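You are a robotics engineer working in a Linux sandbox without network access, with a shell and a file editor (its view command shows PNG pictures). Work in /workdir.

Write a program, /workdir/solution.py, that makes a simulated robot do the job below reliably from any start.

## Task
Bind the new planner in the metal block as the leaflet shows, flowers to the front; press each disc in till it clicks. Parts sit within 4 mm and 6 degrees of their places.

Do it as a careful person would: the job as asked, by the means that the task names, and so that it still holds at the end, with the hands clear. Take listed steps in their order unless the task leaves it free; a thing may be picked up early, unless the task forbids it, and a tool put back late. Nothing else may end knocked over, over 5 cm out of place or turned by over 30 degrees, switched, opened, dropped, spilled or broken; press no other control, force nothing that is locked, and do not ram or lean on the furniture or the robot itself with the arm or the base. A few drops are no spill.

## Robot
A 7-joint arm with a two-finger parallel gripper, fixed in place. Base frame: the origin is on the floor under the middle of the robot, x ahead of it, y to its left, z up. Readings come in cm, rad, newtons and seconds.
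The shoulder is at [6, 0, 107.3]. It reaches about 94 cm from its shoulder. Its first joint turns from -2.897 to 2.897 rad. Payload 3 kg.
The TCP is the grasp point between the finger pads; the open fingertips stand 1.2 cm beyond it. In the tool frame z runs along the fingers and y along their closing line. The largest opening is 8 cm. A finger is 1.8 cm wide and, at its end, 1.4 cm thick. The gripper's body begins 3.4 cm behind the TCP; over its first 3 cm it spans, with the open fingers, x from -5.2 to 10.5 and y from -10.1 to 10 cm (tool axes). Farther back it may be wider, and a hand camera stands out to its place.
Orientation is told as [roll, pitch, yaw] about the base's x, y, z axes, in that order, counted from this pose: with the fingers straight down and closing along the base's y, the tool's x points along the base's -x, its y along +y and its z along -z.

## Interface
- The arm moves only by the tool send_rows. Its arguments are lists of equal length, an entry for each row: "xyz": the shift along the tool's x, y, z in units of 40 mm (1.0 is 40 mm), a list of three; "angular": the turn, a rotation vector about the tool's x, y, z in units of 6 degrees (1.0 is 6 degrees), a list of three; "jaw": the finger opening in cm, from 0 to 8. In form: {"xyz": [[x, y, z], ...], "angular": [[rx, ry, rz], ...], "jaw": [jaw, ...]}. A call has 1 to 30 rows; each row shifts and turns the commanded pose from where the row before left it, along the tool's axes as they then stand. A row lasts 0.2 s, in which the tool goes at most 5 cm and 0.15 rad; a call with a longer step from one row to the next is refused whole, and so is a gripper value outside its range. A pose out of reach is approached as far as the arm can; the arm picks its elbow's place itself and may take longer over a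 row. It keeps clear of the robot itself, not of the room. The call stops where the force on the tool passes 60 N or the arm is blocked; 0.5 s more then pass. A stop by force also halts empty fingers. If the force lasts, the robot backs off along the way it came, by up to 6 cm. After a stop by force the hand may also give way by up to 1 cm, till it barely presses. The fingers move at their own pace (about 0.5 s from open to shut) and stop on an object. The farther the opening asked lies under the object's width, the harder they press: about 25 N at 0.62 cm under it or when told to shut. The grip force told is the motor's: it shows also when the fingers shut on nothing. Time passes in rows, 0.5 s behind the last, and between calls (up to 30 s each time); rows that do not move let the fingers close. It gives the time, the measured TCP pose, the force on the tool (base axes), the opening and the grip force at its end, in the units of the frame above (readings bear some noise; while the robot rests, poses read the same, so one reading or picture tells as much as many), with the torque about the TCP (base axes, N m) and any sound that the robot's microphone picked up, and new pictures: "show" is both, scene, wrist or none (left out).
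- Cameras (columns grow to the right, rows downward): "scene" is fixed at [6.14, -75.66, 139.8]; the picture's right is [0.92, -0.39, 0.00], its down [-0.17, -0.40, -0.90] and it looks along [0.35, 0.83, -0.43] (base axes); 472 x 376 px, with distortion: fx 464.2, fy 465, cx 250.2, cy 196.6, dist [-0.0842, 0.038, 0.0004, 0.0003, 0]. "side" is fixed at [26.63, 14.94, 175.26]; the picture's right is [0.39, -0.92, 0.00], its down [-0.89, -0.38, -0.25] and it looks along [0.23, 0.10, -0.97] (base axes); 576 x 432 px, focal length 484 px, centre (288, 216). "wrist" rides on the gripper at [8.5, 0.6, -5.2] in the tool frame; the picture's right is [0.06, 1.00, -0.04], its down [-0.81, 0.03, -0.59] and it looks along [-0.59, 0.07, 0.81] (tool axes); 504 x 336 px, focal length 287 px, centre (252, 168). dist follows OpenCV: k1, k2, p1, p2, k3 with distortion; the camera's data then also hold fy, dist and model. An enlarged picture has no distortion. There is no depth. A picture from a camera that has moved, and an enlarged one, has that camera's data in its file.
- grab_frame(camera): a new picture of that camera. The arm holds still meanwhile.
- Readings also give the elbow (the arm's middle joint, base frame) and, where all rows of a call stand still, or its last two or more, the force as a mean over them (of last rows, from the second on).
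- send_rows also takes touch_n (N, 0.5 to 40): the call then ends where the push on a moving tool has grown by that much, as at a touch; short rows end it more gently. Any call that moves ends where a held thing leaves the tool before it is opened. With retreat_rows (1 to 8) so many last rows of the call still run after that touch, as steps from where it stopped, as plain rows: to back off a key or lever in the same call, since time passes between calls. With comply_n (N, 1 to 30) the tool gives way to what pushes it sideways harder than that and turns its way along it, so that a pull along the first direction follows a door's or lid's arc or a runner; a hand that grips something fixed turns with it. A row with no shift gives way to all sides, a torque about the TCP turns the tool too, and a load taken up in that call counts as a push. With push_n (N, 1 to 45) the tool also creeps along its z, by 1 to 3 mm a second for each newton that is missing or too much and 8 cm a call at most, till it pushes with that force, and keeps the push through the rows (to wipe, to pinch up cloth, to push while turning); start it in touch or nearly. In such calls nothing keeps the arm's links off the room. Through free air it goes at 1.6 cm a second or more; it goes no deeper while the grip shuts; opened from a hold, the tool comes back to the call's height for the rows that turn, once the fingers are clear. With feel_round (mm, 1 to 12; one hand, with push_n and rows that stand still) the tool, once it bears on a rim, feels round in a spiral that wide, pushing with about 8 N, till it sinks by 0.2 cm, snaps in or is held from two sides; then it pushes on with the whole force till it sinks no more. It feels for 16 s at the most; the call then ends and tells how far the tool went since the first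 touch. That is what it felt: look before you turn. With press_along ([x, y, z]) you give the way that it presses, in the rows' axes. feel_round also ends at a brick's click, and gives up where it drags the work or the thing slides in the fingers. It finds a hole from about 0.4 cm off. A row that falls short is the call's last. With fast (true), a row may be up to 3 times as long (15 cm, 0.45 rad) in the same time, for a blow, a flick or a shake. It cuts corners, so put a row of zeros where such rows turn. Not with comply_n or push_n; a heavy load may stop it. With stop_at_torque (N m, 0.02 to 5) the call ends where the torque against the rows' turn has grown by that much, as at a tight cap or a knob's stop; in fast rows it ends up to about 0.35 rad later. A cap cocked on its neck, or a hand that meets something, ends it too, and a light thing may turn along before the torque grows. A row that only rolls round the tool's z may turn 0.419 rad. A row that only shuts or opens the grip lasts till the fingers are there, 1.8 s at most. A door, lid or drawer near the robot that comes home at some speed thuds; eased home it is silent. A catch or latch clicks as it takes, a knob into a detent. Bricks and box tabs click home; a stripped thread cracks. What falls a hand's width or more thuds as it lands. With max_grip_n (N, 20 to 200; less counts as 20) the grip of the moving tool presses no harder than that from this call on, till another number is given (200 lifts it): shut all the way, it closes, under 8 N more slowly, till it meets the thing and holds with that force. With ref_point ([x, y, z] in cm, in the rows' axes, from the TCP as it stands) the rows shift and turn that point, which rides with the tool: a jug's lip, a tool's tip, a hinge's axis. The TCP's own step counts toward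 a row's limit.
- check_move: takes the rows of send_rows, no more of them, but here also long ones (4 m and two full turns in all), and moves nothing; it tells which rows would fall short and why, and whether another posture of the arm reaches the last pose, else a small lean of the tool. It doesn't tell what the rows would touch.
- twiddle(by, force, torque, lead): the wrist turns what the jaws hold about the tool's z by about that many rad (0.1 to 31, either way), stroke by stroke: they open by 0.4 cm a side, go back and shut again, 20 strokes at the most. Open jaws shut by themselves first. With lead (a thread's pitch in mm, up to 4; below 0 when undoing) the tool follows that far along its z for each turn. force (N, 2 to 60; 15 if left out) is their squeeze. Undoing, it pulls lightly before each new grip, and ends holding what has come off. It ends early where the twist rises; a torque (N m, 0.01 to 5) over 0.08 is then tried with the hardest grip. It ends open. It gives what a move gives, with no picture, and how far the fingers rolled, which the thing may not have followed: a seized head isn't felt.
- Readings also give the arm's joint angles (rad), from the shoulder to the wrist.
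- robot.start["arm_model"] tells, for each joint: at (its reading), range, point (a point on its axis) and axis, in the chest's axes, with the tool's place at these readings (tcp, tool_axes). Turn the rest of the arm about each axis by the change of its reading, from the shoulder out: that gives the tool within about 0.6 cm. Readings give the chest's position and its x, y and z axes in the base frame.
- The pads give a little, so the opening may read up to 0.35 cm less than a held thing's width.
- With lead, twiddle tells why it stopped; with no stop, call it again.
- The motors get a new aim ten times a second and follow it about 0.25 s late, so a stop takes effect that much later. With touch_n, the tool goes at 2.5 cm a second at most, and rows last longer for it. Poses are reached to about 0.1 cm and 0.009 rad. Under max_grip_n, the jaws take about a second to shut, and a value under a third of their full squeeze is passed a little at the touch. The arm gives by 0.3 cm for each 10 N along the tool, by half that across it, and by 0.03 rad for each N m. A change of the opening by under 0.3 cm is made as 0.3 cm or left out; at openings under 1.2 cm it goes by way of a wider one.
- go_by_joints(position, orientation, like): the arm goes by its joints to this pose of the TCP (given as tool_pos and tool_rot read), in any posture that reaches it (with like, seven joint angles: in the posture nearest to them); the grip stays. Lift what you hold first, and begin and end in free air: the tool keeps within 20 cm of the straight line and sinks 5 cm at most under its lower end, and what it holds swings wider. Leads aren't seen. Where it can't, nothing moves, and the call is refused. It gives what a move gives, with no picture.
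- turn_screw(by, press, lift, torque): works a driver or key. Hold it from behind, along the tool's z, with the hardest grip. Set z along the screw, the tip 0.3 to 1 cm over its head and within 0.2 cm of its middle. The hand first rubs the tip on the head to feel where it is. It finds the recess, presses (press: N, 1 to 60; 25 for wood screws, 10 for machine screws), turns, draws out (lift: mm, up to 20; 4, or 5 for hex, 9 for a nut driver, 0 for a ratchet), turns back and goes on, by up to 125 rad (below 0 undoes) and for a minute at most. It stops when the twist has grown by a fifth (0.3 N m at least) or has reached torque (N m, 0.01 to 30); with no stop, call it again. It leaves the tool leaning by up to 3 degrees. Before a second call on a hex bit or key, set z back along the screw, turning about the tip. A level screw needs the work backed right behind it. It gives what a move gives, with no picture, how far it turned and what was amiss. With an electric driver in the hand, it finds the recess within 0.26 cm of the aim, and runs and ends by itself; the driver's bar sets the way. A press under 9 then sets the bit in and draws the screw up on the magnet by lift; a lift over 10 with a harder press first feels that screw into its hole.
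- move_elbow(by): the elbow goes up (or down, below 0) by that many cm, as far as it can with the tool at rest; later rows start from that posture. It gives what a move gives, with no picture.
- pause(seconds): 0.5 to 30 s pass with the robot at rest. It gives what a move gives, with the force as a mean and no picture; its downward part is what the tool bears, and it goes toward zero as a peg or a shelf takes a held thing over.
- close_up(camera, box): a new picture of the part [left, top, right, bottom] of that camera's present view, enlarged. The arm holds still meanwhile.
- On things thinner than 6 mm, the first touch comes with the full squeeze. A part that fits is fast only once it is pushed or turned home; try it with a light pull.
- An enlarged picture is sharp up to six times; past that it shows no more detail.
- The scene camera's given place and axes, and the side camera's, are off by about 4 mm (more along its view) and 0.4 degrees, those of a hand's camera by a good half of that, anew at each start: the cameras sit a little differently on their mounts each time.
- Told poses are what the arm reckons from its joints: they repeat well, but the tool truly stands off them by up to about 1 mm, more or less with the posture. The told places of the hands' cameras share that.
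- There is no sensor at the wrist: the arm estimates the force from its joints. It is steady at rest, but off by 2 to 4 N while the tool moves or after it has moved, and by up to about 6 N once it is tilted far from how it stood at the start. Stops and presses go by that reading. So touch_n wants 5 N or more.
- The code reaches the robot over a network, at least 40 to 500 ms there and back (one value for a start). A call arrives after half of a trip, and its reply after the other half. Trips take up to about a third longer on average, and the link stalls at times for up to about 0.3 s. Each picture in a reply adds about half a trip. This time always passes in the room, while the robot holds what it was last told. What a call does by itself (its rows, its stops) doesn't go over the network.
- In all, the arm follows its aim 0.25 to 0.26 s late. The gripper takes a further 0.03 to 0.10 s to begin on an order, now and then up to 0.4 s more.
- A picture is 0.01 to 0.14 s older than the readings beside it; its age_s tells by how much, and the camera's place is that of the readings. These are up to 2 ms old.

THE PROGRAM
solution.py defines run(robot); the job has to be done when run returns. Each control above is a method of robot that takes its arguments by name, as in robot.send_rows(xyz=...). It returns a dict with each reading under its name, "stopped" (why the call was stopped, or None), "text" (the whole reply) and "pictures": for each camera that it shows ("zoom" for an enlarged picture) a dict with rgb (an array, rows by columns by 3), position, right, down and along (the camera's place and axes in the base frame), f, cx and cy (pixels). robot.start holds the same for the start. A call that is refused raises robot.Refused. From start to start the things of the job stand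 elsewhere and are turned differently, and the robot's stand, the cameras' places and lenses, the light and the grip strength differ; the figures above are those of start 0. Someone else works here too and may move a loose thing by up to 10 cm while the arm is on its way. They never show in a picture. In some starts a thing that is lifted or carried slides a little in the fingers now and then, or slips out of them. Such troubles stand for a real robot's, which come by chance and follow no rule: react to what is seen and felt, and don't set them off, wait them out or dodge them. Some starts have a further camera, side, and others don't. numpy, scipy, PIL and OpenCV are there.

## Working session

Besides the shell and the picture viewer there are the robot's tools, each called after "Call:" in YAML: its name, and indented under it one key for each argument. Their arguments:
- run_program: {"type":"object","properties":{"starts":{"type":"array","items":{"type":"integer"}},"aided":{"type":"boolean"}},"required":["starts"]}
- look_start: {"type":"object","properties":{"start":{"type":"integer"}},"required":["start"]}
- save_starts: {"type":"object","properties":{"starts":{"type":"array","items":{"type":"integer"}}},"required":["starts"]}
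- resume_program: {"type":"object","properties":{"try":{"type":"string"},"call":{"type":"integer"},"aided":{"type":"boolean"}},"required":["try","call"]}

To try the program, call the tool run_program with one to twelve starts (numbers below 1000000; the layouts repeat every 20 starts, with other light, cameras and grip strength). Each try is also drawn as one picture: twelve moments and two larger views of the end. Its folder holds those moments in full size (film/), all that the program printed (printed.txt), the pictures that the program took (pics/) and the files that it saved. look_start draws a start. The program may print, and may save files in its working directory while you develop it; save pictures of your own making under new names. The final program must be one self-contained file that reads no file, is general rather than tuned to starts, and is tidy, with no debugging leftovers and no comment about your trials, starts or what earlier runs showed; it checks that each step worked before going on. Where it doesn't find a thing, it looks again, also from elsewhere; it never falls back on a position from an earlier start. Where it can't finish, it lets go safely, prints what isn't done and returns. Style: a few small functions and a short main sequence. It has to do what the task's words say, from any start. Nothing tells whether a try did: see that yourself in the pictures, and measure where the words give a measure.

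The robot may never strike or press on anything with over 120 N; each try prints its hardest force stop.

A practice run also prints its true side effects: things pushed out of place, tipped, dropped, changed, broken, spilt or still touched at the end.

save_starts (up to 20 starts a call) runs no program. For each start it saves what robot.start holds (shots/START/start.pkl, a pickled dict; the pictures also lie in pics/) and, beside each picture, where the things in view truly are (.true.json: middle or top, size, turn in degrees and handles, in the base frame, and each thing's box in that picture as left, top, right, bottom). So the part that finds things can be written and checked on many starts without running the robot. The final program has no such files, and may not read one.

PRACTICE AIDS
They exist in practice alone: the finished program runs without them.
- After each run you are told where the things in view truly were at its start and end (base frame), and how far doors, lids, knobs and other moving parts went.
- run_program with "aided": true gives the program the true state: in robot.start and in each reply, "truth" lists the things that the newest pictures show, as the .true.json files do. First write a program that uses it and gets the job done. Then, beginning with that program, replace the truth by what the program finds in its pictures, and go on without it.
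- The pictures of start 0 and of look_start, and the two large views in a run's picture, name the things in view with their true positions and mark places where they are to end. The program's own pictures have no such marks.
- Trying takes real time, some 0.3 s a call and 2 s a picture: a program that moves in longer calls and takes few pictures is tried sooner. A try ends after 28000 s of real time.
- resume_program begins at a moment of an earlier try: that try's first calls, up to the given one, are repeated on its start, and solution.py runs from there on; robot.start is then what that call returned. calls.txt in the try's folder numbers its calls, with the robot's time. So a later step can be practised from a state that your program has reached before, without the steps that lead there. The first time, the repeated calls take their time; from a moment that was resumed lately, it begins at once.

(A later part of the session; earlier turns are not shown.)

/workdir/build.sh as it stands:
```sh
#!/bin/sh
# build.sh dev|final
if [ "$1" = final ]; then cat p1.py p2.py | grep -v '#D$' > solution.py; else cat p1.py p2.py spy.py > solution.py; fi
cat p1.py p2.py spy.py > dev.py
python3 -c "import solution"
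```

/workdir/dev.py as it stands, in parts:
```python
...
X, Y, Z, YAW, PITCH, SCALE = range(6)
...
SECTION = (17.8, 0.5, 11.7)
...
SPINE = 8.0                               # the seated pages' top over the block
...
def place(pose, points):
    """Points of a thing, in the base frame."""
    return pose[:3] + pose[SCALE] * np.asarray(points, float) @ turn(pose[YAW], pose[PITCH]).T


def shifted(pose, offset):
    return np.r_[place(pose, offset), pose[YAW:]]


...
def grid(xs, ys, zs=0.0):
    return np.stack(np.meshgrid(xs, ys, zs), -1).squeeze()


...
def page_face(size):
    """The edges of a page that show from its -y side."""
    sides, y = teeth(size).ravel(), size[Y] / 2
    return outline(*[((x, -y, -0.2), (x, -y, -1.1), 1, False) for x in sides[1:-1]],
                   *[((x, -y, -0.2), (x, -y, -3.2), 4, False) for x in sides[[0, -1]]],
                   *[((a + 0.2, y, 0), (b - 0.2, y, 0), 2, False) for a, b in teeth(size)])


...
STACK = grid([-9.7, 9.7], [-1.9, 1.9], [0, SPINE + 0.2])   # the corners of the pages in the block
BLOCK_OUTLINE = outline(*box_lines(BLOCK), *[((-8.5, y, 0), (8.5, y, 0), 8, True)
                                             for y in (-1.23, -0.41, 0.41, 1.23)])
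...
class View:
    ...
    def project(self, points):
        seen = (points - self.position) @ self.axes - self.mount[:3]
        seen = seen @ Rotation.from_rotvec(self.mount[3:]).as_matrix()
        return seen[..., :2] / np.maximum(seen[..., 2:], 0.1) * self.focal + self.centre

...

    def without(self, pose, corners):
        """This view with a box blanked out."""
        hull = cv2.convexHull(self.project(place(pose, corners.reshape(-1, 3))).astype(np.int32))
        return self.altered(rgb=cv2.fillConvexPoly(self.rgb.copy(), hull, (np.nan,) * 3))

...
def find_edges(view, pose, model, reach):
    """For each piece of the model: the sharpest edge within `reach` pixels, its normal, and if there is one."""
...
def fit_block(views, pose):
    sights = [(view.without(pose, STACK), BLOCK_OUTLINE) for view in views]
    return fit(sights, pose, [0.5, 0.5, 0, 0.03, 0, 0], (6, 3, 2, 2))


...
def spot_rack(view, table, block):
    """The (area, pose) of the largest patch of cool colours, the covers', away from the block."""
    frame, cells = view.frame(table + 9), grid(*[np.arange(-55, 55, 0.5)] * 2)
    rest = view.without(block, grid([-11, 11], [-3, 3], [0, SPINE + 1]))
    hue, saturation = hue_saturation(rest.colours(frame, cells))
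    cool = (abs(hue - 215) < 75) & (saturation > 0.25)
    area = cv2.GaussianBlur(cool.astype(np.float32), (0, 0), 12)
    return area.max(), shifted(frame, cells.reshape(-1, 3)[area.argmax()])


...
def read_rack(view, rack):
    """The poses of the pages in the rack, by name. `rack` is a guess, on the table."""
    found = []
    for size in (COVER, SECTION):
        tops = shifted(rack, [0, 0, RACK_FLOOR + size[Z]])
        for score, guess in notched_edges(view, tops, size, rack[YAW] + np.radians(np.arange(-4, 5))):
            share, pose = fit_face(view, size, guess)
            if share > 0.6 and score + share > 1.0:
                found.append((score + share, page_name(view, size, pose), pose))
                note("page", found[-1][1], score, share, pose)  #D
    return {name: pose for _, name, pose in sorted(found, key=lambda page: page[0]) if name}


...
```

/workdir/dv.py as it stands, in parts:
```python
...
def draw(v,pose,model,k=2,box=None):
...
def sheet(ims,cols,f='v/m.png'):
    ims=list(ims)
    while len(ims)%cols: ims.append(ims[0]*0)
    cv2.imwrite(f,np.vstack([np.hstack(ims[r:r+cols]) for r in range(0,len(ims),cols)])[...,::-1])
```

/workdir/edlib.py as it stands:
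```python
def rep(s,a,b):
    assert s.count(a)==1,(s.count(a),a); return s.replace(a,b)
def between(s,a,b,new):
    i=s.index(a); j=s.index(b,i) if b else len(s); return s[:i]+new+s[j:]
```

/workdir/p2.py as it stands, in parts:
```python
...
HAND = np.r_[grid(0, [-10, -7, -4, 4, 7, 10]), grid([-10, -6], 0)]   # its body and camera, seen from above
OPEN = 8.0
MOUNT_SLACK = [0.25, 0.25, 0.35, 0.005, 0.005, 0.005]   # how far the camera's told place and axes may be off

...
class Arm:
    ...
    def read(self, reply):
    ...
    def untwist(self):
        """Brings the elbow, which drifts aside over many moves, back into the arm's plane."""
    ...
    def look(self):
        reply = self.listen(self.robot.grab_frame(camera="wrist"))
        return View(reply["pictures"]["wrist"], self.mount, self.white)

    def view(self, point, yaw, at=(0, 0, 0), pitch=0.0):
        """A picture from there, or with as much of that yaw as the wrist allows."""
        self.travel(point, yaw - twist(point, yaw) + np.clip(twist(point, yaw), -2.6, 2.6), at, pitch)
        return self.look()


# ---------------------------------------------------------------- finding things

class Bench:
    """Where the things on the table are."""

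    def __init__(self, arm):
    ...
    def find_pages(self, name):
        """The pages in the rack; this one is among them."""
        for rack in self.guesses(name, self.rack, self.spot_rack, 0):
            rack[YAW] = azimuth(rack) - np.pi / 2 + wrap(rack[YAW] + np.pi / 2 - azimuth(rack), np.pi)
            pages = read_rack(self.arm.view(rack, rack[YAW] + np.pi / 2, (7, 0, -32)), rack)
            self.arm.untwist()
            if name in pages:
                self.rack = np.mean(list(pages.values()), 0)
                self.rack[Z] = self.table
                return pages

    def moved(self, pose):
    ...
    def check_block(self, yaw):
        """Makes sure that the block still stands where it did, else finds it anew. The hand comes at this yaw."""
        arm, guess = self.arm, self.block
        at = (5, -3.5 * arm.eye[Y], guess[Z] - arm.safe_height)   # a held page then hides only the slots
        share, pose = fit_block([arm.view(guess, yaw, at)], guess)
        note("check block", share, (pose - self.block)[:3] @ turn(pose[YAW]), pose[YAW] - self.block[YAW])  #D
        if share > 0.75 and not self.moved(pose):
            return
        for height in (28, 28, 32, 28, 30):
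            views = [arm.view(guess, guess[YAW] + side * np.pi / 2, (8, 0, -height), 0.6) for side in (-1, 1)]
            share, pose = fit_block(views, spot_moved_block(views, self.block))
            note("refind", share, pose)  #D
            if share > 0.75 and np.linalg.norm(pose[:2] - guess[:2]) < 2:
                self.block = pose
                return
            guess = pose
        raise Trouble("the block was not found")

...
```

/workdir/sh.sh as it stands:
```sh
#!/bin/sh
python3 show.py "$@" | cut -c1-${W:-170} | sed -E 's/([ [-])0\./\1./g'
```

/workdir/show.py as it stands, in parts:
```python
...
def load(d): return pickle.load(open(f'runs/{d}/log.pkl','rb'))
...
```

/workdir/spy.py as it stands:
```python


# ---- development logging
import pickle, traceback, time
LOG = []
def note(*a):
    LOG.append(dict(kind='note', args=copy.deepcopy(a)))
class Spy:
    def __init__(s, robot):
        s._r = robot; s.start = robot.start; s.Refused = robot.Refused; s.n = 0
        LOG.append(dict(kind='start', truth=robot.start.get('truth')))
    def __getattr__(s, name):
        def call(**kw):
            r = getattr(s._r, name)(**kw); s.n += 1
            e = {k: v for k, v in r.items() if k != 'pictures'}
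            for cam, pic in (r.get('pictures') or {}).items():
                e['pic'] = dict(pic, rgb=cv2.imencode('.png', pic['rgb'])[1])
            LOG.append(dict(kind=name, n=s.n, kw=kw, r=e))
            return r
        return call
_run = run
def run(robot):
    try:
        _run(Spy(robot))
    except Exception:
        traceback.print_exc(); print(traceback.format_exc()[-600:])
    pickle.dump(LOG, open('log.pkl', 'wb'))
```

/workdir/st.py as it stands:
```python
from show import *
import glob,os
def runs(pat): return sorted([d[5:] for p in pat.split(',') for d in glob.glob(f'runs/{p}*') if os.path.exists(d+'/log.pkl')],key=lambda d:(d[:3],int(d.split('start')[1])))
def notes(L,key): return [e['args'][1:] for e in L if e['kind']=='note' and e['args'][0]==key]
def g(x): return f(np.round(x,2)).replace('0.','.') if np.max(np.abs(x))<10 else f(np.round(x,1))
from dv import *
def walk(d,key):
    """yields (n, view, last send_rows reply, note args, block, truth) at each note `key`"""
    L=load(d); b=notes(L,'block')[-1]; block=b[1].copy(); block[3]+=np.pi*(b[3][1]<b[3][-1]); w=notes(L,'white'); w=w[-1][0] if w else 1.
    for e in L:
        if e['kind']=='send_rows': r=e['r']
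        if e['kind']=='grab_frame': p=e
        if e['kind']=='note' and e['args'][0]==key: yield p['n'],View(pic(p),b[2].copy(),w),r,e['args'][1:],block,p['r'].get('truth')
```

Call:
run_program:
  starts: [300,301,302,303,304,305,306,307,308,309,310,311]

```text
start 300: the program ran to its end; ended at 681 s after 438 calls; force stops 0; side effects: none; picture: runs/045_start300/film.png
truly, at the start (base frame, cm): binding block middle [47.8, 27.5, 76.8], turned 27.0 degrees; front cover middle [49.0, 51.5, 81.1], turned -71.0 degrees; pink section middle [56.7, 54.2, 80.7], turned 109.0 degrees; yellow section middle [41.6, 49.0, 80.7], turned 109.0 degrees; blue section middle [52.9, 52.9, 80.7], turned 109.0 degrees; back cover middle [45.2, 50.2, 81.1], turned -71.0 degrees; binding disc middle [61.3, 9.8, 77.0], turned -124.0 degrees; binding disc middle [57.8, 4.7, 77.0], turned -124.0 degrees; binding disc middle [59.5, 7.2, 77.0], turned -124.0 degrees; binding disc middle [52.5, -3.0, 77.0], turned -124.0 degrees; binding disc middle [54.3, -0.5, 77.0], turned -124.0 degrees; binding disc middle [50.8, -5.6, 77.0], turned -126.0 degrees; binding disc middle [56.0, 2.1, 77.0], turned -124.0 degrees; page rack middle [49.1, 51.6, 76.0], turned -71.0 degrees; disc rack middle [55.9, 2.2, 75.2], turned -124.0 degrees
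truly, at the end (base frame, cm): binding block middle [47.8, 27.5, 76.8], turned 27.0 degrees; front cover middle [48.5, 26.3, 81.1], turned 27.0 degrees; pink section middle [48.2, 26.8, 81.4], turned 27.0 degrees; yellow section middle [47.8, 27.6, 81.4], turned 27.0 degrees; blue section middle [47.5, 28.3, 81.4], turned 27.0 degrees; back cover middle [47.1, 29.0, 81.1], turned -153.0 degrees; binding disc middle [54.6, 31.1, 88.2], turned 27.0 degrees; binding disc middle [43.3, 25.3, 88.2], turned 27.0 degrees; binding disc middle [50.1, 28.8, 88.2], turned 27.0 degrees; binding disc middle [47.8, 27.6, 88.2], turned 27.0 degrees; binding disc middle [45.5, 26.5, 88.2], turned 27.0 degrees; binding disc middle [52.3, 29.9, 88.2], turned 28.0 degrees; binding disc middle [41.0, 24.2, 88.2], turned 27.0 degrees; page rack middle [49.1, 51.5, 76.0], turned -71.0 degrees; disc rack middle [55.9, 2.2, 75.2], turned -124.0 degrees; leaflet middle [86.6, 19.2, 87.9], turned -88.0 degrees

start 301: the program ran to its end; ended at 740 s after 403 calls; force stops 0; side effects: none; picture: runs/045_start301/film.png
truly, at the start (base frame, cm): binding block middle [55.2, 35.2, 75.7], turned 113.0 degrees; front cover middle [30.8, 53.2, 79.8], turned -59.0 degrees; pink section middle [40.8, 59.2, 79.5], turned 121.0 degrees; yellow section middle [37.5, 57.2, 79.5], turned 121.0 degrees; blue section middle [27.7, 51.3, 79.5], turned 121.0 degrees; back cover middle [34.1, 55.2, 79.8], turned -59.0 degrees; binding disc middle [55.5, 1.4, 75.9], turned 104.0 degrees; binding disc middle [53.7, 7.1, 75.9], turned -75.0 degrees; binding disc middle [51.3, 15.7, 75.9], turned -75.0 degrees; binding disc middle [54.7, 4.3, 75.9], turned -73.0 degrees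; binding disc middle [50.5, 18.5, 75.9], turned 106.0 degrees; binding disc middle [52.2, 12.8, 75.9], turned -75.0 degrees; binding disc middle [52.9, 10.0, 75.9], turned -75.0 degrees; page rack middle [34.2, 55.2, 74.9], turned -59.0 degrees; disc rack middle [53.0, 10.0, 74.2], turned -75.0 degrees
truly, at the end (base frame, cm): binding block middle [55.2, 35.2, 75.7], turned 113.0 degrees; front cover middle [56.6, 35.9, 79.8], turned 113.0 degrees; pink section middle [55.9, 35.6, 80.1], turned 114.0 degrees; yellow section middle [55.2, 35.3, 80.1], turned 113.0 degrees; blue section middle [54.5, 35.0, 80.1], turned 113.0 degrees; back cover middle [53.8, 34.6, 79.8], turned -67.0 degrees; binding disc middle [52.3, 42.0, 86.6], turned 114.0 degrees; binding disc middle [57.1, 30.8, 86.6], turned -66.0 degrees; binding disc middle [56.2, 33.0, 86.6], turned -67.0 degrees; binding disc middle [53.3, 39.7, 86.6], turned -67.0 degrees; binding disc middle [54.3, 37.5, 86.6], turned 114.0 degrees; binding disc middle [55.2, 35.3, 86.6], turned -67.0 degrees; binding disc middle [58.1, 28.6, 86.6], turned -66.0 degrees; leaflet middle [72.0, 56.6, 87.5], turned -55.0 degrees; page rack middle [34.1, 55.2, 74.9], turned -59.0 degrees; disc rack middle [53.0, 10.0, 74.2], turned -74.0 degrees

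start 302: the program ran to its end; ended at 260 s after 160 calls; force stops 0; side effects: none; picture: runs/045_start302/film.png
truly, at the start (base frame, cm): binding block middle [38.2, 48.1, 76.1], turned 12.0 degrees; front cover middle [24.2, 74.9, 80.6], turned -10.0 degrees; pink section middle [22.7, 66.7, 80.2], turned -10.0 degrees; yellow section middle [25.7, 83.3, 80.2], turned -10.0 degrees; blue section middle [24.9, 79.1, 80.2], turned 170.0 degrees; back cover middle [23.4, 70.7, 80.6], turned -10.0 degrees; binding disc middle [62.9, 39.3, 76.3], turned -74.0 degrees; binding disc middle [66.5, 26.7, 76.3], turned -74.0 degrees; binding disc middle [63.8, 36.2, 76.3], turned -74.0 degrees; binding disc middle [67.3, 23.6, 76.3], turned -74.0 degrees; binding disc middle [64.7, 33.0, 76.3], turned -74.0 degrees; binding disc middle [68.2, 20.4, 76.3], turned -74.0 degrees; binding disc middle [65.6, 29.9, 76.3], turned -74.0 degrees; disc rack middle [65.4, 29.8, 74.4], turned -74.0 degrees
truly, at the end (base frame, cm): binding block middle [38.1, 48.1, 76.1], turned 12.0 degrees; front cover middle [22.8, 67.4, 80.6], turned -10.0 degrees; pink section middle [21.3, 59.1, 80.3], turned -10.0 degrees; yellow section middle [38.2, 48.1, 81.0], turned -168.0 degrees; blue section middle [37.9, 49.0, 81.0], turned 12.0 degrees; back cover middle [37.8, 49.7, 80.6], turned -168.0 degrees; binding disc middle [62.9, 39.3, 76.3], turned -74.0 degrees; binding disc middle [66.5, 26.7, 76.3], turned -74.0 degrees; binding disc middle [63.8, 36.2, 76.3], turned -74.0 degrees; binding disc middle [67.3, 23.6, 76.3], turned -74.0 degrees; binding disc middle [64.7, 33.0, 76.3], turned -74.0 degrees; binding disc middle [68.2, 20.4, 76.3],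 turned -74.0 degrees; binding disc middle [65.6, 29.9, 76.3], turned -74.0 degrees
Stopped: the pink section was not found. Not done: pink section, front cover, gold disc, gold disc, gold disc, gold disc, red disc, red disc, red disc.

start 303: the program ran to its end; ended at 780 s after 450 calls; force stops 0; side effects: none; picture: runs/045_start303/film.png
truly, at the start (base frame, cm): binding block middle [30.1, 75.0, 76.0], turned 173.0 degrees; front cover middle [-0.9, 67.6, 80.2], turned 0.0 degrees; pink section middle [-0.9, 71.6, 79.9], turned 0.0 degrees; yellow section middle [-0.8, 75.5, 79.9], turned 0.0 degrees; blue section middle [-1.0, 59.9, 79.9], turned 180.0 degrees; back cover middle [-0.9, 63.7, 80.2], turned 0.0 degrees; binding disc middle [35.4, 52.8, 76.2], turned 176.0 degrees; binding disc middle [41.4, 52.4, 76.2], turned 176.0 degrees; binding disc middle [38.4, 52.6, 76.2], turned 176.0 degrees; binding disc middle [50.4, 51.8, 76.2], turned 176.0 degrees; binding disc middle [47.4, 52.0, 76.2], turned -2.0 degrees; binding disc middle [44.4, 52.2, 76.2], turned -4.0 degrees; binding disc middle [53.4, 51.6, 76.2], turned -4.0 degrees; disc rack middle [44.4, 52.2, 74.5], turned -4.0 degrees
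truly, at the end (base frame, cm): binding block middle [30.1, 75.0, 76.0], turned 173.0 degrees; front cover middle [30.3, 76.6, 80.2], turned 173.0 degrees; pink section middle [30.2, 75.8, 80.6], turned -7.0 degrees; yellow section middle [30.1, 75.0, 80.6], turned -7.0 degrees; blue section middle [30.0, 74.2, 80.6], turned 173.0 degrees; back cover middle [29.9, 73.5, 80.2], turned -7.0 degrees; binding disc middle [27.6, 75.3, 87.1], turned 173.0 degrees; binding disc middle [30.1, 75.0, 87.1], turned 172.0 degrees; binding disc middle [37.5, 74.0, 87.1], turned 172.0 degrees; binding disc middle [25.2, 75.6, 87.1], turned 173.0 degrees; binding disc middle [32.6, 74.7, 87.1], turned -7.0 degrees; binding disc middle [35.0, 74.4, 87.1], turned -7.0 degrees; binding disc middle [22.7, 75.9, 87.1], turned -7.0 degrees; leaflet middle [33.5, 99.8, 87.8], turned 5.0 degrees; page rack middle [-0.9, 67.2, 75.3], turned -1.0 degrees; disc rack middle [44.4, 52.2, 74.5], turned -4.0 degrees
The back cover: it slipped from the fingers.

start 304: the program ran to its end; ended at 633 s after 436 calls; force stops 0; side effects: none; picture: runs/045_start304/film.png
truly, at the start (base frame, cm): binding block middle [26.6, 49.0, 75.7], turned -153.0 degrees; front cover middle [16.2, 66.5, 79.9], turned -98.0 degrees; pink section middle [20.2, 66.0, 79.6], turned 82.0 degrees; yellow section middle [8.5, 67.6, 79.6], turned 82.0 degrees; blue section middle [24.1, 65.5, 79.6], turned 82.0 degrees; back cover middle [12.3, 67.0, 79.9], turned -98.0 degrees; binding disc middle [53.1, 25.9, 75.9], turned 160.0 degrees; binding disc middle [44.7, 29.3, 75.9], turned -22.0 degrees; binding disc middle [41.8, 30.5, 75.9], turned 155.0 degrees; binding disc middle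 [39.0, 31.7, 75.9], turned 158.0 degrees; binding disc middle [50.3, 27.0, 75.9], turned -22.0 degrees; binding disc middle [56.0, 24.7, 75.9], turned 158.0 degrees; binding disc middle [47.5, 28.2, 75.9], turned 158.0 degrees; disc rack middle [47.5, 28.2, 74.1], turned -22.0 degrees; leaflet middle [62.4, 48.2, 86.1], turned -42.0 degrees
truly, at the end (base frame, cm): binding block middle [26.6, 49.0, 75.7], turned -153.0 degrees; front cover middle [25.9, 50.5, 79.9], turned -153.0 degrees; pink section middle [26.3, 49.8, 80.3], turned 27.0 degrees; yellow section middle [26.7, 49.1, 80.3], turned 27.0 degrees; blue section middle [27.0, 48.3, 80.3], turned 27.0 degrees; back cover middle [27.4, 47.6, 79.9], turned -153.0 degrees; binding disc middle [19.9, 45.7, 87.0], turned -153.0 degrees; binding disc middle [31.1, 51.3, 87.0], turned 27.0 degrees; binding disc middle [24.4, 48.0, 87.0], turned -153.0 degrees; binding disc middle [26.6, 49.1, 87.0], turned -153.0 degrees; binding disc middle [28.9, 50.2, 87.0], turned 27.0 degrees; binding disc middle [22.2, 46.8, 87.0], turned -153.0 degrees; binding disc middle [33.4, 52.4, 87.0], turned -153.0 degrees; page rack middle [16.2, 66.5, 74.9], turned -98.0 degrees; disc rack middle [47.5, 28.2, 74.1], turned -22.0 degrees; leaflet middle [62.4, 48.2, 86.1], turned -42.0 degrees

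start 305: the program ran to its end; ended at 624 s after 405 calls; force stops 0; side effects: none; picture: runs/045_start305/film.png
truly, at the start (base frame, cm): binding block middle [33.1, 43.6, 75.6], turned 44.0 degrees; front cover middle [6.4, 63.6, 80.1], turned -60.0 degrees; pink section middle [17.2, 69.9, 79.8], turned 120.0 degrees; yellow section middle [2.7, 61.4, 79.8], turned 120.0 degrees; blue section middle [13.5, 67.8, 79.8], turned 120.0 degrees; back cover middle [10.0, 65.7, 80.1], turned -60.0 degrees; binding disc middle [42.8, 29.8, 75.8], turned -34.0 degrees; binding disc middle [53.6, 22.6, 75.8], turned -34.0 degrees; binding disc middle [45.5, 28.0, 75.8], turned -34.0 degrees; binding disc middle [56.3, 20.8, 75.8], turned -34.0 degrees; binding disc middle [48.2, 26.2, 75.8], turned -34.0 degrees; binding disc middle [59.0, 19.0, 75.8], turned -34.0 degrees; binding disc middle [50.9, 24.4, 75.8], turned -34.0 degrees; disc rack middle [50.8, 24.3, 74.0], turned -34.0 degrees
truly, at the end (base frame, cm): binding block middle [33.1, 43.6, 75.6], turned 44.0 degrees; front cover middle [34.3, 42.5, 80.1], turned 44.0 degrees; pink section middle [33.7, 43.1, 80.5], turned 44.0 degrees; yellow section middle [33.1, 43.7, 80.5], turned 44.0 degrees; blue section middle [32.5, 44.3, 80.5], turned 44.0 degrees; back cover middle [31.9, 44.9, 80.1], turned -136.0 degrees; binding disc middle [38.8, 49.2, 87.6], turned 44.0 degrees; binding disc middle [29.3, 40.0, 87.6], turned 44.0 degrees; binding disc middle [35.0, 45.5, 87.6], turned 44.0 degrees; binding disc middle [33.1, 43.7, 87.6], turned 44.0 degrees; binding disc middle [31.2, 41.8, 87.6], turned 44.0 degrees; binding disc middle [36.9, 47.4, 87.6], turned 44.0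 degrees; binding disc middle [27.4, 38.1, 87.6], turned 44.0 degrees; leaflet middle [46.3, 78.0, 87.3], turned -44.0 degrees; disc rack middle [50.8, 24.3, 74.0], turned -34.0 degrees; page rack middle [10.4, 65.9, 74.8], turned -60.0 degrees

start 306: the program ran to its end; ended at 747 s after 449 calls; force stops 0; side effects: none; picture: runs/045_start306/film.png
truly, at the start (base frame, cm): binding block middle [65.0, 3.2, 75.7], turned 73.0 degrees; front cover middle [79.2, 27.4, 79.8], turned -105.0 degrees; pink section middle [83.0, 26.4, 79.5], turned -105.0 degrees; yellow section middle [71.8, 29.4, 79.5], turned 75.0 degrees; blue section middle [86.8, 25.4, 79.5], turned -105.0 degrees; back cover middle [75.4, 28.4, 79.8], turned -105.0 degrees; binding disc middle [66.3, -22.9, 75.9], turned 87.0 degrees; binding disc middle [65.6, -34.9, 75.9], turned 87.0 degrees; binding disc middle [65.2, -40.9, 75.9], turned 87.0 degrees; binding disc middle [65.4, -37.9, 75.9], turned 87.0 degrees; binding disc middle [66.1, -25.9, 75.9], turned 87.0 degrees; binding disc middle [65.9, -28.9, 75.9], turned 87.0 degrees; binding disc middle [65.7, -31.9, 75.9], turned 87.0 degrees; page rack middle [79.3, 27.4, 74.9], turned -105.0 degrees
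truly, at the end (base frame, cm): binding block middle [65.0, 3.3, 75.7], turned 73.0 degrees; front cover middle [66.4, 2.9, 79.8], turned 73.0 degrees; pink section middle [65.7, 3.1, 80.2], turned -107.0 degrees; yellow section middle [64.9, 3.3, 80.2], turned 73.0 degrees; blue section middle [64.2, 3.5, 80.2], turned -107.0 degrees; back cover middle [63.4, 3.8, 79.8], turned -107.0 degrees; binding disc middle [65.6, 5.7, 86.8], turned 73.0 degrees; binding disc middle [64.9, 3.3, 86.8], turned 74.0 degrees; binding disc middle [67.1, 10.4, 86.8], turned 73.0 degrees; binding disc middle [66.3, 8.1, 86.8], turned 74.0 degrees; binding disc middle [64.2, 1.0, 86.8], turned 74.0 degrees; binding disc middle [63.5, -1.4, 86.8], turned 73.0 degrees; binding disc middle [62.8, -3.8, 86.8], turned 74.0 degrees; page rack middle [78.4, 27.7, 74.9], turned -105.0 degrees; leaflet middle [99.7, -11.8, 86.4], turned -83.0 degrees

start 307: the program ran to its end; ended at 663 s after 429 calls; force stops 0; side effects: none; picture: runs/045_start307/film.png
truly, at the start (base frame, cm): binding block middle [20.1, 47.7, 75.5], turned 142.0 degrees; front cover middle [-3.7, 77.3, 79.5], turned -40.0 degrees; pink section middle [1.2, 83.1, 79.2], turned 140.0 degrees; yellow section middle [-1.3, 80.2, 79.2], turned 140.0 degrees; blue section middle [-8.5, 71.6, 79.2], turned 140.0 degrees; back cover middle [-6.2, 74.4, 79.5], turned -40.0 degrees; binding disc middle [41.9, 31.0, 75.7], turned 102.0 degrees; binding disc middle [39.6, 42.4, 75.7], turned -78.0 degrees; binding disc middle [41.3, 33.8, 75.7], turned 102.0 degrees; binding disc middle [39.0, 45.2, 75.7], turned 102.0 degrees; binding disc middle [40.7, 36.7, 75.7], turned 104.0 degrees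; binding disc middle [40.2, 39.5, 75.7], turned -78.0 degrees; binding disc middle [38.4, 48.1, 75.7], turned -78.0 degrees; disc rack middle [40.2, 39.5, 74.0], turned -78.0 degrees; leaflet middle [35.5, 86.7, 87.2], turned -24.0 degrees; page rack middle [-3.7, 77.4, 74.7], turned -40.0 degrees
truly, at the end (base frame, cm): binding block middle [20.1, 47.7, 75.5], turned 142.0 degrees; front cover middle [20.9, 48.8, 79.5], turned 142.0 degrees; pink section middle [20.6, 48.3, 79.8], turned 142.0 degrees; yellow section middle [20.1, 47.6, 79.8], turned 142.0 degrees; blue section middle [19.6, 47.0, 79.8], turned 142.0 degrees; back cover middle [19.2, 46.5, 79.5], turned -38.0 degrees; binding disc middle [14.4, 52.0, 86.2], turned 142.0 degrees; binding disc middle [20.1, 47.6, 86.2], turned -38.0 degrees; binding disc middle [21.9, 46.1, 86.2], turned 143.0 degrees; binding disc middle [16.4, 50.6, 86.2], turned 143.0 degrees; binding disc middle [25.7, 43.2, 86.2], turned 142.0 degrees; binding disc middle [23.8, 44.7, 86.2], turned -37.0 degrees; binding disc middle [18.2, 49.0, 86.2], turned -38.0 degrees; disc rack middle [40.2, 39.5, 74.0], turned -78.0 degrees; page rack middle [-4.1, 77.1, 74.7], turned -40.0 degrees; leaflet middle [35.5, 86.7, 87.2], turned -24.0 degrees

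start 308: the program ran to its end; ended at 394 s after 195 calls; force stops 0; side effects: none; picture: runs/045_start308/film.png
truly, at the start (base frame, cm): binding block middle [39.4, 57.1, 77.4], turned -134.0 degrees; front cover middle [20.3, 75.8, 81.6], turned -41.0 degrees; pink section middle [15.2, 70.0, 81.3], turned 139.0 degrees; yellow section middle [22.9, 78.8, 81.3], turned -41.0 degrees; blue section middle [25.5, 81.8, 81.3], turned -41.0 degrees; back cover middle [17.7, 72.8, 81.6], turned -41.0 degrees; binding disc middle [57.8, 36.4, 77.6], turned 1.0 degrees; binding disc middle [60.9, 36.4, 77.6], turned 1.0 degrees; binding disc middle [73.0, 36.6, 77.6], turned 1.0 degrees; binding disc middle [70.0, 36.5, 77.6], turned -179.0 degrees; binding disc middle [66.9, 36.5, 77.6], turned 1.0 degrees; binding disc middle [54.8, 36.3, 77.6], turned -179.0 degrees; binding disc middle [63.9, 36.4, 77.6], turned -179.0 degrees; disc rack middle [63.9, 36.4, 75.9], turned 1.0 degrees
truly, at the end (base frame, cm): binding block middle [39.4, 57.0, 77.4], turned -134.0 degrees; front cover middle [16.3, 71.2, 81.6], turned -42.0 degrees; pink section middle [11.3, 65.5, 81.3], turned 138.0 degrees; yellow section middle [39.4, 57.0, 82.0], turned -134.0 degrees; blue section middle [39.9, 56.4, 82.0], turned -134.0 degrees; back cover middle [40.5, 56.0, 81.6], turned -134.0 degrees; binding disc middle [57.8, 36.4, 77.6], turned 1.0 degrees; binding disc middle [60.9, 36.4, 77.6], turned 1.0 degrees; binding disc middle [73.0, 36.6, 77.6], turned 1.0 degrees; binding disc middle [70.0, 36.5, 77.6], turned -179.0 degrees; binding disc middle [66.9, 36.5, 77.6], turned 1.0 degrees; binding disc middle [54.8, 36.3, 77.6], turned -179.0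 degrees; binding disc middle [63.9, 36.4, 77.6], turned -179.0 degrees; page rack middle [16.5, 71.4, 76.6], turned -42.0 degrees
Stopped: the block was not found. Not done: pink section, front cover, gold disc, gold disc, gold disc, gold disc, red disc, red disc, red disc.

start 309: the program ran to its end; ended at 719 s after 435 calls; force stops 0; side effects: none; picture: runs/045_start309/film.png
truly, at the start (base frame, cm): binding block middle [70.9, 35.0, 75.6], turned -127.0 degrees; front cover middle [52.0, 65.0, 79.9], turned -78.0 degrees; pink section middle [60.0, 66.7, 79.5], turned 102.0 degrees; yellow section middle [56.1, 65.8, 79.5], turned 102.0 degrees; blue section middle [44.2, 63.3, 79.5], turned 102.0 degrees; back cover middle [48.0, 64.1, 79.9], turned -78.0 degrees; binding disc middle [74.9, 14.3, 75.8], turned -81.0 degrees; binding disc middle [76.9, 1.9, 75.8], turned -81.0 degrees; binding disc middle [75.4, 11.2, 75.8], turned -81.0 degrees; binding disc middle [77.9, -4.3, 75.8], turned -81.0 degrees; binding disc middle [77.4, -1.2, 75.8], turned -82.0 degrees; binding disc middle [75.9, 8.1, 75.8], turned -79.0 degrees; binding disc middle [76.4, 5.0, 75.8], turned -81.0 degrees
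truly, at the end (base frame, cm): binding block middle [70.9, 35.0, 75.6], turned -127.0 degrees; front cover middle [69.7, 36.0, 79.9], turned -127.0 degrees; pink section middle [70.3, 35.5, 80.3], turned 53.0 degrees; yellow section middle [70.9, 35.0, 80.3], turned 53.0 degrees; blue section middle [71.6, 34.6, 80.3], turned 53.0 degrees; back cover middle [72.2, 34.0, 79.9], turned -127.0 degrees; binding disc middle [66.2, 28.9, 87.1], turned 53.0 degrees; binding disc middle [74.0, 39.1, 87.1], turned 53.0 degrees; binding disc middle [72.5, 37.0, 87.1], turned 53.0 degrees; binding disc middle [67.8, 30.9, 87.1], turned 53.0 degrees; binding disc middle [69.4, 33.0, 87.1], turned 53.0 degrees; binding disc middle [70.9, 35.0, 87.1], turned 53.0 degrees; binding disc middle [75.6, 41.1, 87.1], turned 53.0 degrees; leaflet middle [92.3, 47.1, 86.7], turned -83.0 degrees; disc rack middle [76.5, 5.1, 73.9], turned -81.0 degrees

start 310: the program ran to its end; ended at 725 s after 452 calls; force stops 0; side effects: none; picture: runs/045_start310/film.png
truly, at the start (base frame, cm): binding block middle [50.9, 48.6, 77.0], turned 7.0 degrees; front cover middle [36.7, 68.9, 81.5], turned -59.0 degrees; pink section middle [44.0, 73.3, 81.1], turned 121.0 degrees; yellow section middle [40.4, 71.1, 81.1], turned -59.0 degrees; blue section middle [29.6, 64.7, 81.1], turned -59.0 degrees; back cover middle [33.2, 66.9, 81.5], turned -59.0 degrees; binding disc middle [69.2, 45.4, 77.2], turned -69.0 degrees; binding disc middle [73.8, 33.3, 77.2], turned -69.0 degrees; binding disc middle [70.3, 42.3, 77.2], turned -69.0 degrees; binding disc middle [75.0, 30.2, 77.2], turned -69.0 degrees; binding disc middle [71.5, 39.3, 77.2], turned -69.0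 degrees; binding disc middle [76.1, 27.2, 77.2], turned -70.0 degrees; binding disc middle [72.7, 36.3, 77.2], turned -69.0 degrees; page rack middle [36.8, 69.0, 76.2], turned -59.0 degrees; disc rack middle [72.8, 36.3, 75.3], turned -69.0 degrees
truly, at the end (base frame, cm): binding block middle [50.9, 48.6, 77.0], turned 7.0 degrees; front cover middle [51.1, 47.0, 81.5], turned 7.0 degrees; pink section middle [51.0, 47.7, 81.9], turned 7.0 degrees; yellow section middle [51.0, 48.5, 81.9], turned -173.0 degrees; blue section middle [50.8, 49.4, 81.9], turned -173.0 degrees; back cover middle [50.7, 50.2, 81.5], turned -173.0 degrees; binding disc middle [58.9, 49.5, 88.9], turned 7.0 degrees; binding disc middle [45.7, 47.9, 88.9], turned 7.0 degrees; binding disc middle [53.6, 48.9, 88.9], turned 7.0 degrees; binding disc middle [51.0, 48.6, 88.9], turned 7.0 degrees; binding disc middle [48.3, 48.2, 88.9], turned 7.0 degrees; binding disc middle [56.2, 49.2, 88.9], turned 7.0 degrees; binding disc middle [43.1, 47.6, 88.9], turned 8.0 degrees; leaflet middle [72.4, 72.8, 86.9], turned -56.0 degrees; disc rack middle [72.8, 36.3, 75.3], turned -69.0 degrees; page rack middle [36.4, 68.8, 76.2], turned -60.0 degrees
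The yellow section: it slipped from the fingers.

start 311: the program ran to its end; ended at 671 s after 419 calls; force stops 0; side effects: none; picture: runs/045_start311/film.png
truly, at the start (base frame, cm): binding block middle [51.2, 44.6, 76.9], turned -42.0 degrees; front cover middle [25.7, 60.4, 81.2], turned -63.0 degrees; pink section middle [33.0, 64.2, 80.9], turned 117.0 degrees; yellow section middle [18.5, 56.8, 80.9], turned 117.0 degrees; blue section middle [29.4, 62.3, 80.9], turned 117.0 degrees; back cover middle [22.1, 58.6, 81.2], turned -63.0 degrees; binding disc middle [46.5, 23.2, 77.1], turned -44.0 degrees; binding disc middle [55.6, 14.5, 77.1], turned -44.0 degrees; binding disc middle [48.8, 21.1, 77.1], turned -44.0 degrees; binding disc middle [53.4, 16.7, 77.1], turned -44.0 degrees; binding disc middle [51.1, 18.9, 77.1], turned -44.0 degrees; binding disc middle [60.2, 10.1, 77.1], turned -44.0 degrees; binding disc middle [57.9, 12.3, 77.1], turned -45.0 degrees; disc rack middle [53.4, 16.8, 75.2], turned -44.0 degrees
truly, at the end (base frame, cm): binding block middle [51.2, 44.6, 76.9], turned -42.0 degrees; front cover middle [50.2, 43.4, 81.2], turned -42.0 degrees; pink section middle [50.7, 44.0, 81.6], turned 138.0 degrees; yellow section middle [51.2, 44.6, 81.6], turned 138.0 degrees; blue section middle [51.8, 45.2, 81.6], turned 138.0 degrees; back cover middle [52.3, 45.8, 81.2], turned -42.0 degrees; binding disc middle [53.1, 42.8, 88.5], turned -42.0 degrees; binding disc middle [51.2, 44.6, 88.5], turned -42.0 degrees; binding disc middle [57.0, 39.4, 88.5], turned -42.0 degrees; binding disc middle [47.4, 48.0, 88.5], turned -42.0 degrees; binding disc middle [45.5, 49.8, 88.5], turned -42.0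 degrees; binding disc middle [55.0, 41.1, 88.5], turned -42.0 degrees; binding disc middle [49.3, 46.3, 88.5], turned -42.0 degrees; leaflet middle [77.6, 56.1, 87.4], turned -37.0 degrees; disc rack middle [53.5, 16.8, 75.2], turned -44.0 degrees; page rack middle [25.7, 60.5, 76.0], turned -63.0 degrees
```

```bash
cd /workdir; ls runs/045_start302/pics | wc -l; ls runs/045_start302/pics | tail -4; cat runs/045_start302/pics/$(ls runs/045_start302/pics | grep json | tail -1) | head -c 400; ./build.sh dev
```

```text
80
188_wrist.json
188_wrist.png
190_wrist.json
190_wrist.png
{"position": [-17.79, 45.31, 132.44], "right": [-0.9152, -0.4024, -0.0207], "down": [-0.3883, 0.8669, 0.3126], "along": [-0.1078, 0.2941, -0.9497], "f": 341.0, "cx": 252.0, "cy": 168.0, "age_s": 0.03}
```

Call:
run_program:
  starts: [302,308]
  aided: true

```text
start 302: the program ran to its end; ended at 703 s after 434 calls; force stops 0; side effects: none; picture: runs/046_start302/film.png
truly, at the start (base frame, cm): binding block middle [38.2, 48.1, 76.1], turned 12.0 degrees; front cover middle [24.2, 74.9, 80.6], turned -10.0 degrees; pink section middle [22.7, 66.7, 80.2], turned -10.0 degrees; yellow section middle [25.7, 83.3, 80.2], turned -10.0 degrees; blue section middle [24.9, 79.1, 80.2], turned 170.0 degrees; back cover middle [23.4, 70.7, 80.6], turned -10.0 degrees; binding disc middle [62.9, 39.3, 76.3], turned -74.0 degrees; binding disc middle [66.5, 26.7, 76.3], turned -74.0 degrees; binding disc middle [63.8, 36.2, 76.3], turned -74.0 degrees; binding disc middle [67.3, 23.6, 76.3], turned -74.0 degrees; binding disc middle [64.7, 33.0, 76.3], turned -74.0 degrees; binding disc middle [68.2, 20.4, 76.3], turned -74.0 degrees; binding disc middle [65.6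, 29.9, 76.3], turned -74.0 degrees; disc rack middle [65.4, 29.8, 74.4], turned -74.0 degrees
truly, at the end (base frame, cm): binding block middle [38.1, 48.1, 76.1], turned 12.0 degrees; front cover middle [38.5, 46.4, 80.6], turned 12.0 degrees; pink section middle [38.3, 47.3, 81.0], turned -168.0 degrees; yellow section middle [38.1, 48.2, 81.0], turned -168.0 degrees; blue section middle [37.9, 49.0, 81.0], turned 12.0 degrees; back cover middle [37.8, 49.8, 80.6], turned -168.0 degrees; binding disc middle [46.0, 49.8, 88.1], turned 13.0 degrees; binding disc middle [32.9, 47.0, 88.1], turned 12.0 degrees; binding disc middle [40.7, 48.7, 88.1], turned 12.0 degrees; binding disc middle [38.1, 48.2, 88.1], turned 12.0 degrees; binding disc middle [35.5, 47.6, 88.1], turned 12.0 degrees; binding disc middle [43.4, 49.3, 88.1], turned 12.0 degrees; binding disc middle [30.2, 46.5, 88.1], turned 12.0 degrees; page rack middle [24.4, 74.1, 75.2], turned -10.0 degrees

start 308: the program ran to its end; ended at 885 s after 479 calls; force stops 0; side effects: none; picture: runs/046_start308/film.png
truly, at the start (base frame, cm): binding block middle [39.4, 57.1, 77.4], turned -134.0 degrees; front cover middle [20.3, 75.8, 81.6], turned -41.0 degrees; pink section middle [15.2, 70.0, 81.3], turned 139.0 degrees; yellow section middle [22.9, 78.8, 81.3], turned -41.0 degrees; blue section middle [25.5, 81.8, 81.3], turned -41.0 degrees; back cover middle [17.7, 72.8, 81.6], turned -41.0 degrees; binding disc middle [57.8, 36.4, 77.6], turned 1.0 degrees; binding disc middle [60.9, 36.4, 77.6], turned 1.0 degrees; binding disc middle [73.0, 36.6, 77.6], turned 1.0 degrees; binding disc middle [70.0, 36.5, 77.6], turned -179.0 degrees; binding disc middle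 [66.9, 36.5, 77.6], turned 1.0 degrees; binding disc middle [54.8, 36.3, 77.6], turned -179.0 degrees; binding disc middle [63.9, 36.4, 77.6], turned -179.0 degrees; disc rack middle [63.9, 36.4, 75.9], turned 1.0 degrees
truly, at the end (base frame, cm): binding block middle [39.4, 57.1, 77.4], turned -134.0 degrees; front cover middle [38.3, 58.1, 81.6], turned -134.0 degrees; pink section middle [38.9, 57.6, 82.0], turned 46.0 degrees; yellow section middle [39.4, 57.1, 82.0], turned -134.0 degrees; blue section middle [40.0, 56.5, 82.0], turned -134.0 degrees; back cover middle [40.5, 56.0, 81.6], turned -134.0 degrees; binding disc middle [34.2, 51.8, 88.6], turned 46.0 degrees; binding disc middle [39.4, 57.1, 88.6], turned 46.0 degrees; binding disc middle [37.7, 55.3, 88.6], turned 46.0 degrees; binding disc middle [42.9, 60.7, 88.6], turned -134.0 degrees; binding disc middle [41.2, 58.9, 88.6], turned 46.0 degrees; binding disc middle [36.0, 53.6, 88.6], turned -134.0 degrees; binding disc middle [44.6, 62.5, 88.6], turned -134.0 degrees; page rack middle [20.2, 75.6, 76.6], turned -42.0 degrees
```

```bash
cd /workdir; python3 res.py 046; ./sh.sh 046_start302 90 150 | grep -E "page|PAGE|guess"; ./sh.sh 046_start308 | grep -E "check block|refind| block" | cut -c1-100; ls runs/045_start302/pics | grep png | tr '\n' ' ' | sed 's/_wrist.png//g'; echo; ls runs/045_start308/pics | grep png | tr '\n' ' ' | sed 's/_wrist.png//g'
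```

```text
046_start302 t703 OK p.11 d.11 F||||||| blk1. chk1./.08 face.84 edge.52 seat.89/.12 hold.94 pre.92 roll.57 viv2.23/2.32 j3 .66 u0 
046_start308 t885 OK p.1 d.09 F||||||| blk1. chk.62/.05 face.63 edge.3 seat.58/.39 hold1. pre.79 roll.57 viv2.11/2.32 j3 .75 u1 
103 PAGE yellow section
106 page front cover .643 .895 [22.971 67.08 87.115 -.201 . 1.058]
106 page None .425 .632 [21.924 75.307 87.202 -.201 . 1.058]
106 page yellow section .549 .842 [24.768 75.899 86.359 -.201 . 1.058]
106 page None .507 .711 [25.685 66.857 86.41 -.203 . 1.058]
106 page pink section .5 .643 [21.251 58.744 86.43 -.192 . 1.058]
133 PAGE pink section
136 page front cover .646 .921 [22.969 67.13 87.105 -.202 . 1.058]
136 page pink section .609 .632 [21.261 58.805 86.389 -.203 . 1.058]
136 page None .542 .658 [20.427 68.008 86.421 -.202 . 1.058]
0 guess block 0 0 None
9 guess block 52 1.332 [38.666 58.279 79. .785 . 1.]
32 block 1. [39.32 57.132 79.928 .802 . .978] [-.227 .229 .707 .009 -.002 .004] {-1:0.967 1:0.435}
56 check block .625 [.05 .024 .] -.003
60 refind .8 [39.313 57.136 79.928 3.942 . .978]
103 check block .65 [.04 .001 .] .001
107 refind .75 [39.287 57.096 79.928 3.94 . .978]
111 refind .7 [39.294 57.13 79.928 3.942 . .978]
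115 refind .7 [39.278 57.121 79.928 3.938 . .978]
119 refind .8 [39.288 57.134 79.928 3.944 . .978]
156 check block .725 [.001 .02 .] -.002
160 refind .8 [39.267 57.119 79.928 3.942 . .978]
198 check block .65 [-.003 .005 .] -.001
202 refind .75 [39.301 57.126 79.928 3.943 . .978]
206 refind .75 [39.32 57.135 79.928 3.944 . .978]
210 refind .8 [39.299 57.114 79.928 3.94 . .978]
259 check block .85 [-.034 .008 .] .002
292 check block .95 [-.003 .021 .] .001
322 check block 1. [-.004 .006 .] .002
353 check block .95 [-.02 .022 .] .002
381 check block .95 [-.012 .015 .] .001
411 check block .9 [-.034 .024 .] .001
441 check block .95 [-.028 .015 .] .
469 check block .905 [-.033 .014 .] .
000_scene.png 000_side.png 000 003 006 008 010 014 019 024 029 034 039 043 047 052 066 082 085 096 100 105 114 130 134 137 142 151 165 168 170 173 175 177 179 181 183 186 188 190 
000_scene.png 000_side.png 000 003 006 008 011 015 020 025 031 036 041 046 049 055 068 070 073 088 092 103 108 112 124 137 141 144 149 159 180 183 186 191 203 205 208 210 212 215 217 219 222 224 226 
```

```bash
cd /workdir && sed -i 's/2\.25/3.6/g' res.py && cat > t34.py <<'E'
from t12 import *
ims=[]
L=load('046_start302'); b=notes(L,'block')[-1]; w=notes(L,'white')[-1][0]
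for n,v,r,a,block,T in walk('046_start302','page'):
    if n==136 and a[0]=='pink section': ims.append(draw(v,a[3],page_face(SECTION),1))
for key in ('check block','refind'):
  for n,v,r,a,block,T in walk('046_start308',key):
    if n in (103,111,198): 
        v2=v.without(block,STACK); v2.rgb=np.where(np.isnan(v2.rgb),np.nan,v2.rgb); im=draw(v2,block,BLOCK_OUTLINE,1); m=np.isnan(v2.rgb); im[m]=np.clip(v.rgb,0,255).astype(np.uint8)[m]; ims.append(im)
sheet(ims,2)
E
python3 t34.py 2>/dev/null
```

```text
(no output)
```

View /workdir/v/m.png

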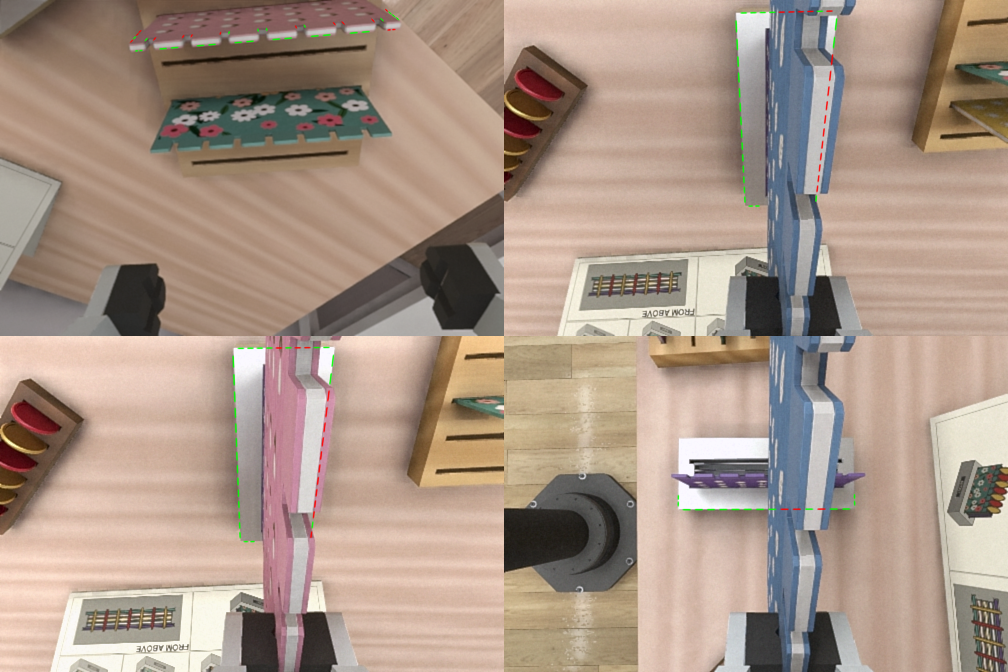

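```bash
cd /workdir; python3 - <<'E'
from edlib import *
s=open('p1.py').read()
s=rep(s,'''    def without(self, pose, corners):
        """This view with a box blanked out."""
        hull = cv2.convexHull(self.project(place(pose, corners.reshape(-1, 3))).astype(np.int32))
''','''    def without(self, corners):
        """This view with a box blanked out."""
        hull = cv2.convexHull(self.project(corners.reshape(-1, 3)).astype(np.int32))
''')
s=rep(s,'view.without(pose, STACK)','view.without(place(pose, STACK))')
s=rep(s,'view.without(block, grid([-11, 11], [-3, 3], [0, SPINE + 1]))','view.without(place(block, grid([-11, 11], [-3, 3], [0, SPINE + 1])))')
s=rep(s,'if share > 0.6 and score + share > 1.0','if share > 0.5 and score + share > 1.0')
open('p1.py','w').write(s)
s=open('p2.py').read()
s=rep(s,'''OPEN = 8.0
''','''LOAD = grid([-9.7, 9.7], [-0.3, 0.3], [-12, 0.7])   # the corners of what it may hold
OPEN = 8.0
''')
s=rep(s,'''            pages = read_rack(self.arm.view(rack, rack[YAW] + np.pi / 2, (7, 0, -32)), rack)
            self.arm.untwist()
            if name in pages:
                self.rack = np.mean(list(pages.values()), 0)
                self.rack[Z] = self.table
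                return pages
''','''            for distance in (8, 15):
                pages = read_rack(self.arm.view(rack, rack[YAW] + np.pi / 2, (distance, 0, -32)), rack)
                self.arm.untwist()
                if name in pages:
                    self.rack = np.mean(list(pages.values()), 0)
                    self.rack[Z] = self.table
                    return pages
''')
s=rep(s,'''        at = (5, -3.5 * arm.eye[Y], guess[Z] - arm.safe_height)   # a held page then hides only the slots
        share, pose = fit_block([arm.view(guess, yaw, at)], guess)
''','''        aside = -3.7 * (arm.eye[Y] + arm.mount[X])   # a held page then hides only the slots
        share, pose = fit_block([arm.view_past_load(guess, yaw, (5, aside, guess[Z] - arm.safe_height))], guess)
''')
s=rep(s,'''            views = [arm.view(guess, guess[YAW] + side * np.pi / 2, (8, 0, -height), 0.6) for side in (-1, 1)]
''','''            views = [arm.view_past_load(guess, guess[YAW] + side * np.pi / 2, (8, 0, -height), 0.6)
                     for side in (-1, 1)]
''')
s=rep(s,'''        return self.look()


# ---''','''        return self.look()

    def view_past_load(self, *where):
        view = self.view(*where)
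        return view.without(self.tcp + LOAD @ self.axes.T)


# ---''')
open('p2.py','w').write(s)
E
./build.sh dev; cat > t35.py <<'E'
# block checks offline with the load mask: shares at the true place, and with the block falsely moved
from t12 import *
from dev import LOAD
from multiprocessing import Pool
def job(d):
    out=[]
    try: W=list(walk(d,'check block'))
    except Exception: return []
    for i,(n,v,r,a,block,T) in enumerate(W):
        R=Rot.from_euler('xyz',r['tool_rot']).as_matrix(); v=v.without(r['tool_pos']+LOAD@R.T)
        sh,p=fit_block([v],block); mv=np.abs(place(p,STACK)-place(block,STACK)).max()
        ins=find_edges(v.without(place(block,STACK)),block,BLOCK_OUTLINE,2)[3]
        fake=[]
        for o in ([3,0,0],[-3,0,0]):
            q=shifted(block,o); s2,p2=fit_block([v],q); fake.append(s2*(np.abs(place(p2,STACK)-place(q,STACK)).max()<.3))
        out.append((d,n,a[0],sh,mv,ins[:14].sum(),ins[14:28].sum(),ins[28:48].sum(),max(fake)))
    return out
if __name__=='__main__':
    with Pool(2) as p: R=sum(p.map(job,runs(sys.argv[1])),[])
    A=np.array([r[2:] for r in R]); print(len(A),'old new moved side1 side2 ends fake'); print(np.percentile(A,[0,1,10,50,90,99,100],axis=0))
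    print([(r[0],r[1],g(r[3]),g(r[4])) for r in R if r[3]<.8 or r[4]>.28][:12]); print('fake passes',np.mean(A[:,-1]>.75))
E
python3 t35.py 025,028,036,044,046
```

```text
587 old new moved side1 side2 ends fake
[[ 0.625  0.6    0.006  0.     0.     2.     0.   ]
 [ 0.852  0.65   0.011  0.     0.     2.     0.   ]
 [ 0.927  0.8    0.025  0.     0.     2.     0.5  ]
 [ 1.     0.85   0.053 10.    10.     6.     0.65 ]
 [ 1.     1.     0.118 14.    14.     7.     0.926]
 [ 1.     1.     0.179 14.    14.     7.14   0.969]
 [ 1.     1.     0.315 14.    14.     9.     1.   ]]
[('025_start209', 350, '.75', '.03'), ('025_start209', 381, '.75', '.03'), ('025_start209', 410, '.75', '.02'), ('028_start130', 277, '.75', '.04'), ('028_start130', 453, '.75', '.05'), ('028_start136', 255, '.75', '.02'), ('028_start136', 358, '.75', '.03'), ('028_start221', 260, '.75', '.08'), ('028_start221', 289, '.7', '.06'), ('028_start221', 318, '.7', '.06'), ('028_start221', 355, '.75', '.09'), ('028_start221', 387, '.7', '.09')]
fake passes 0.38671209540034074
```

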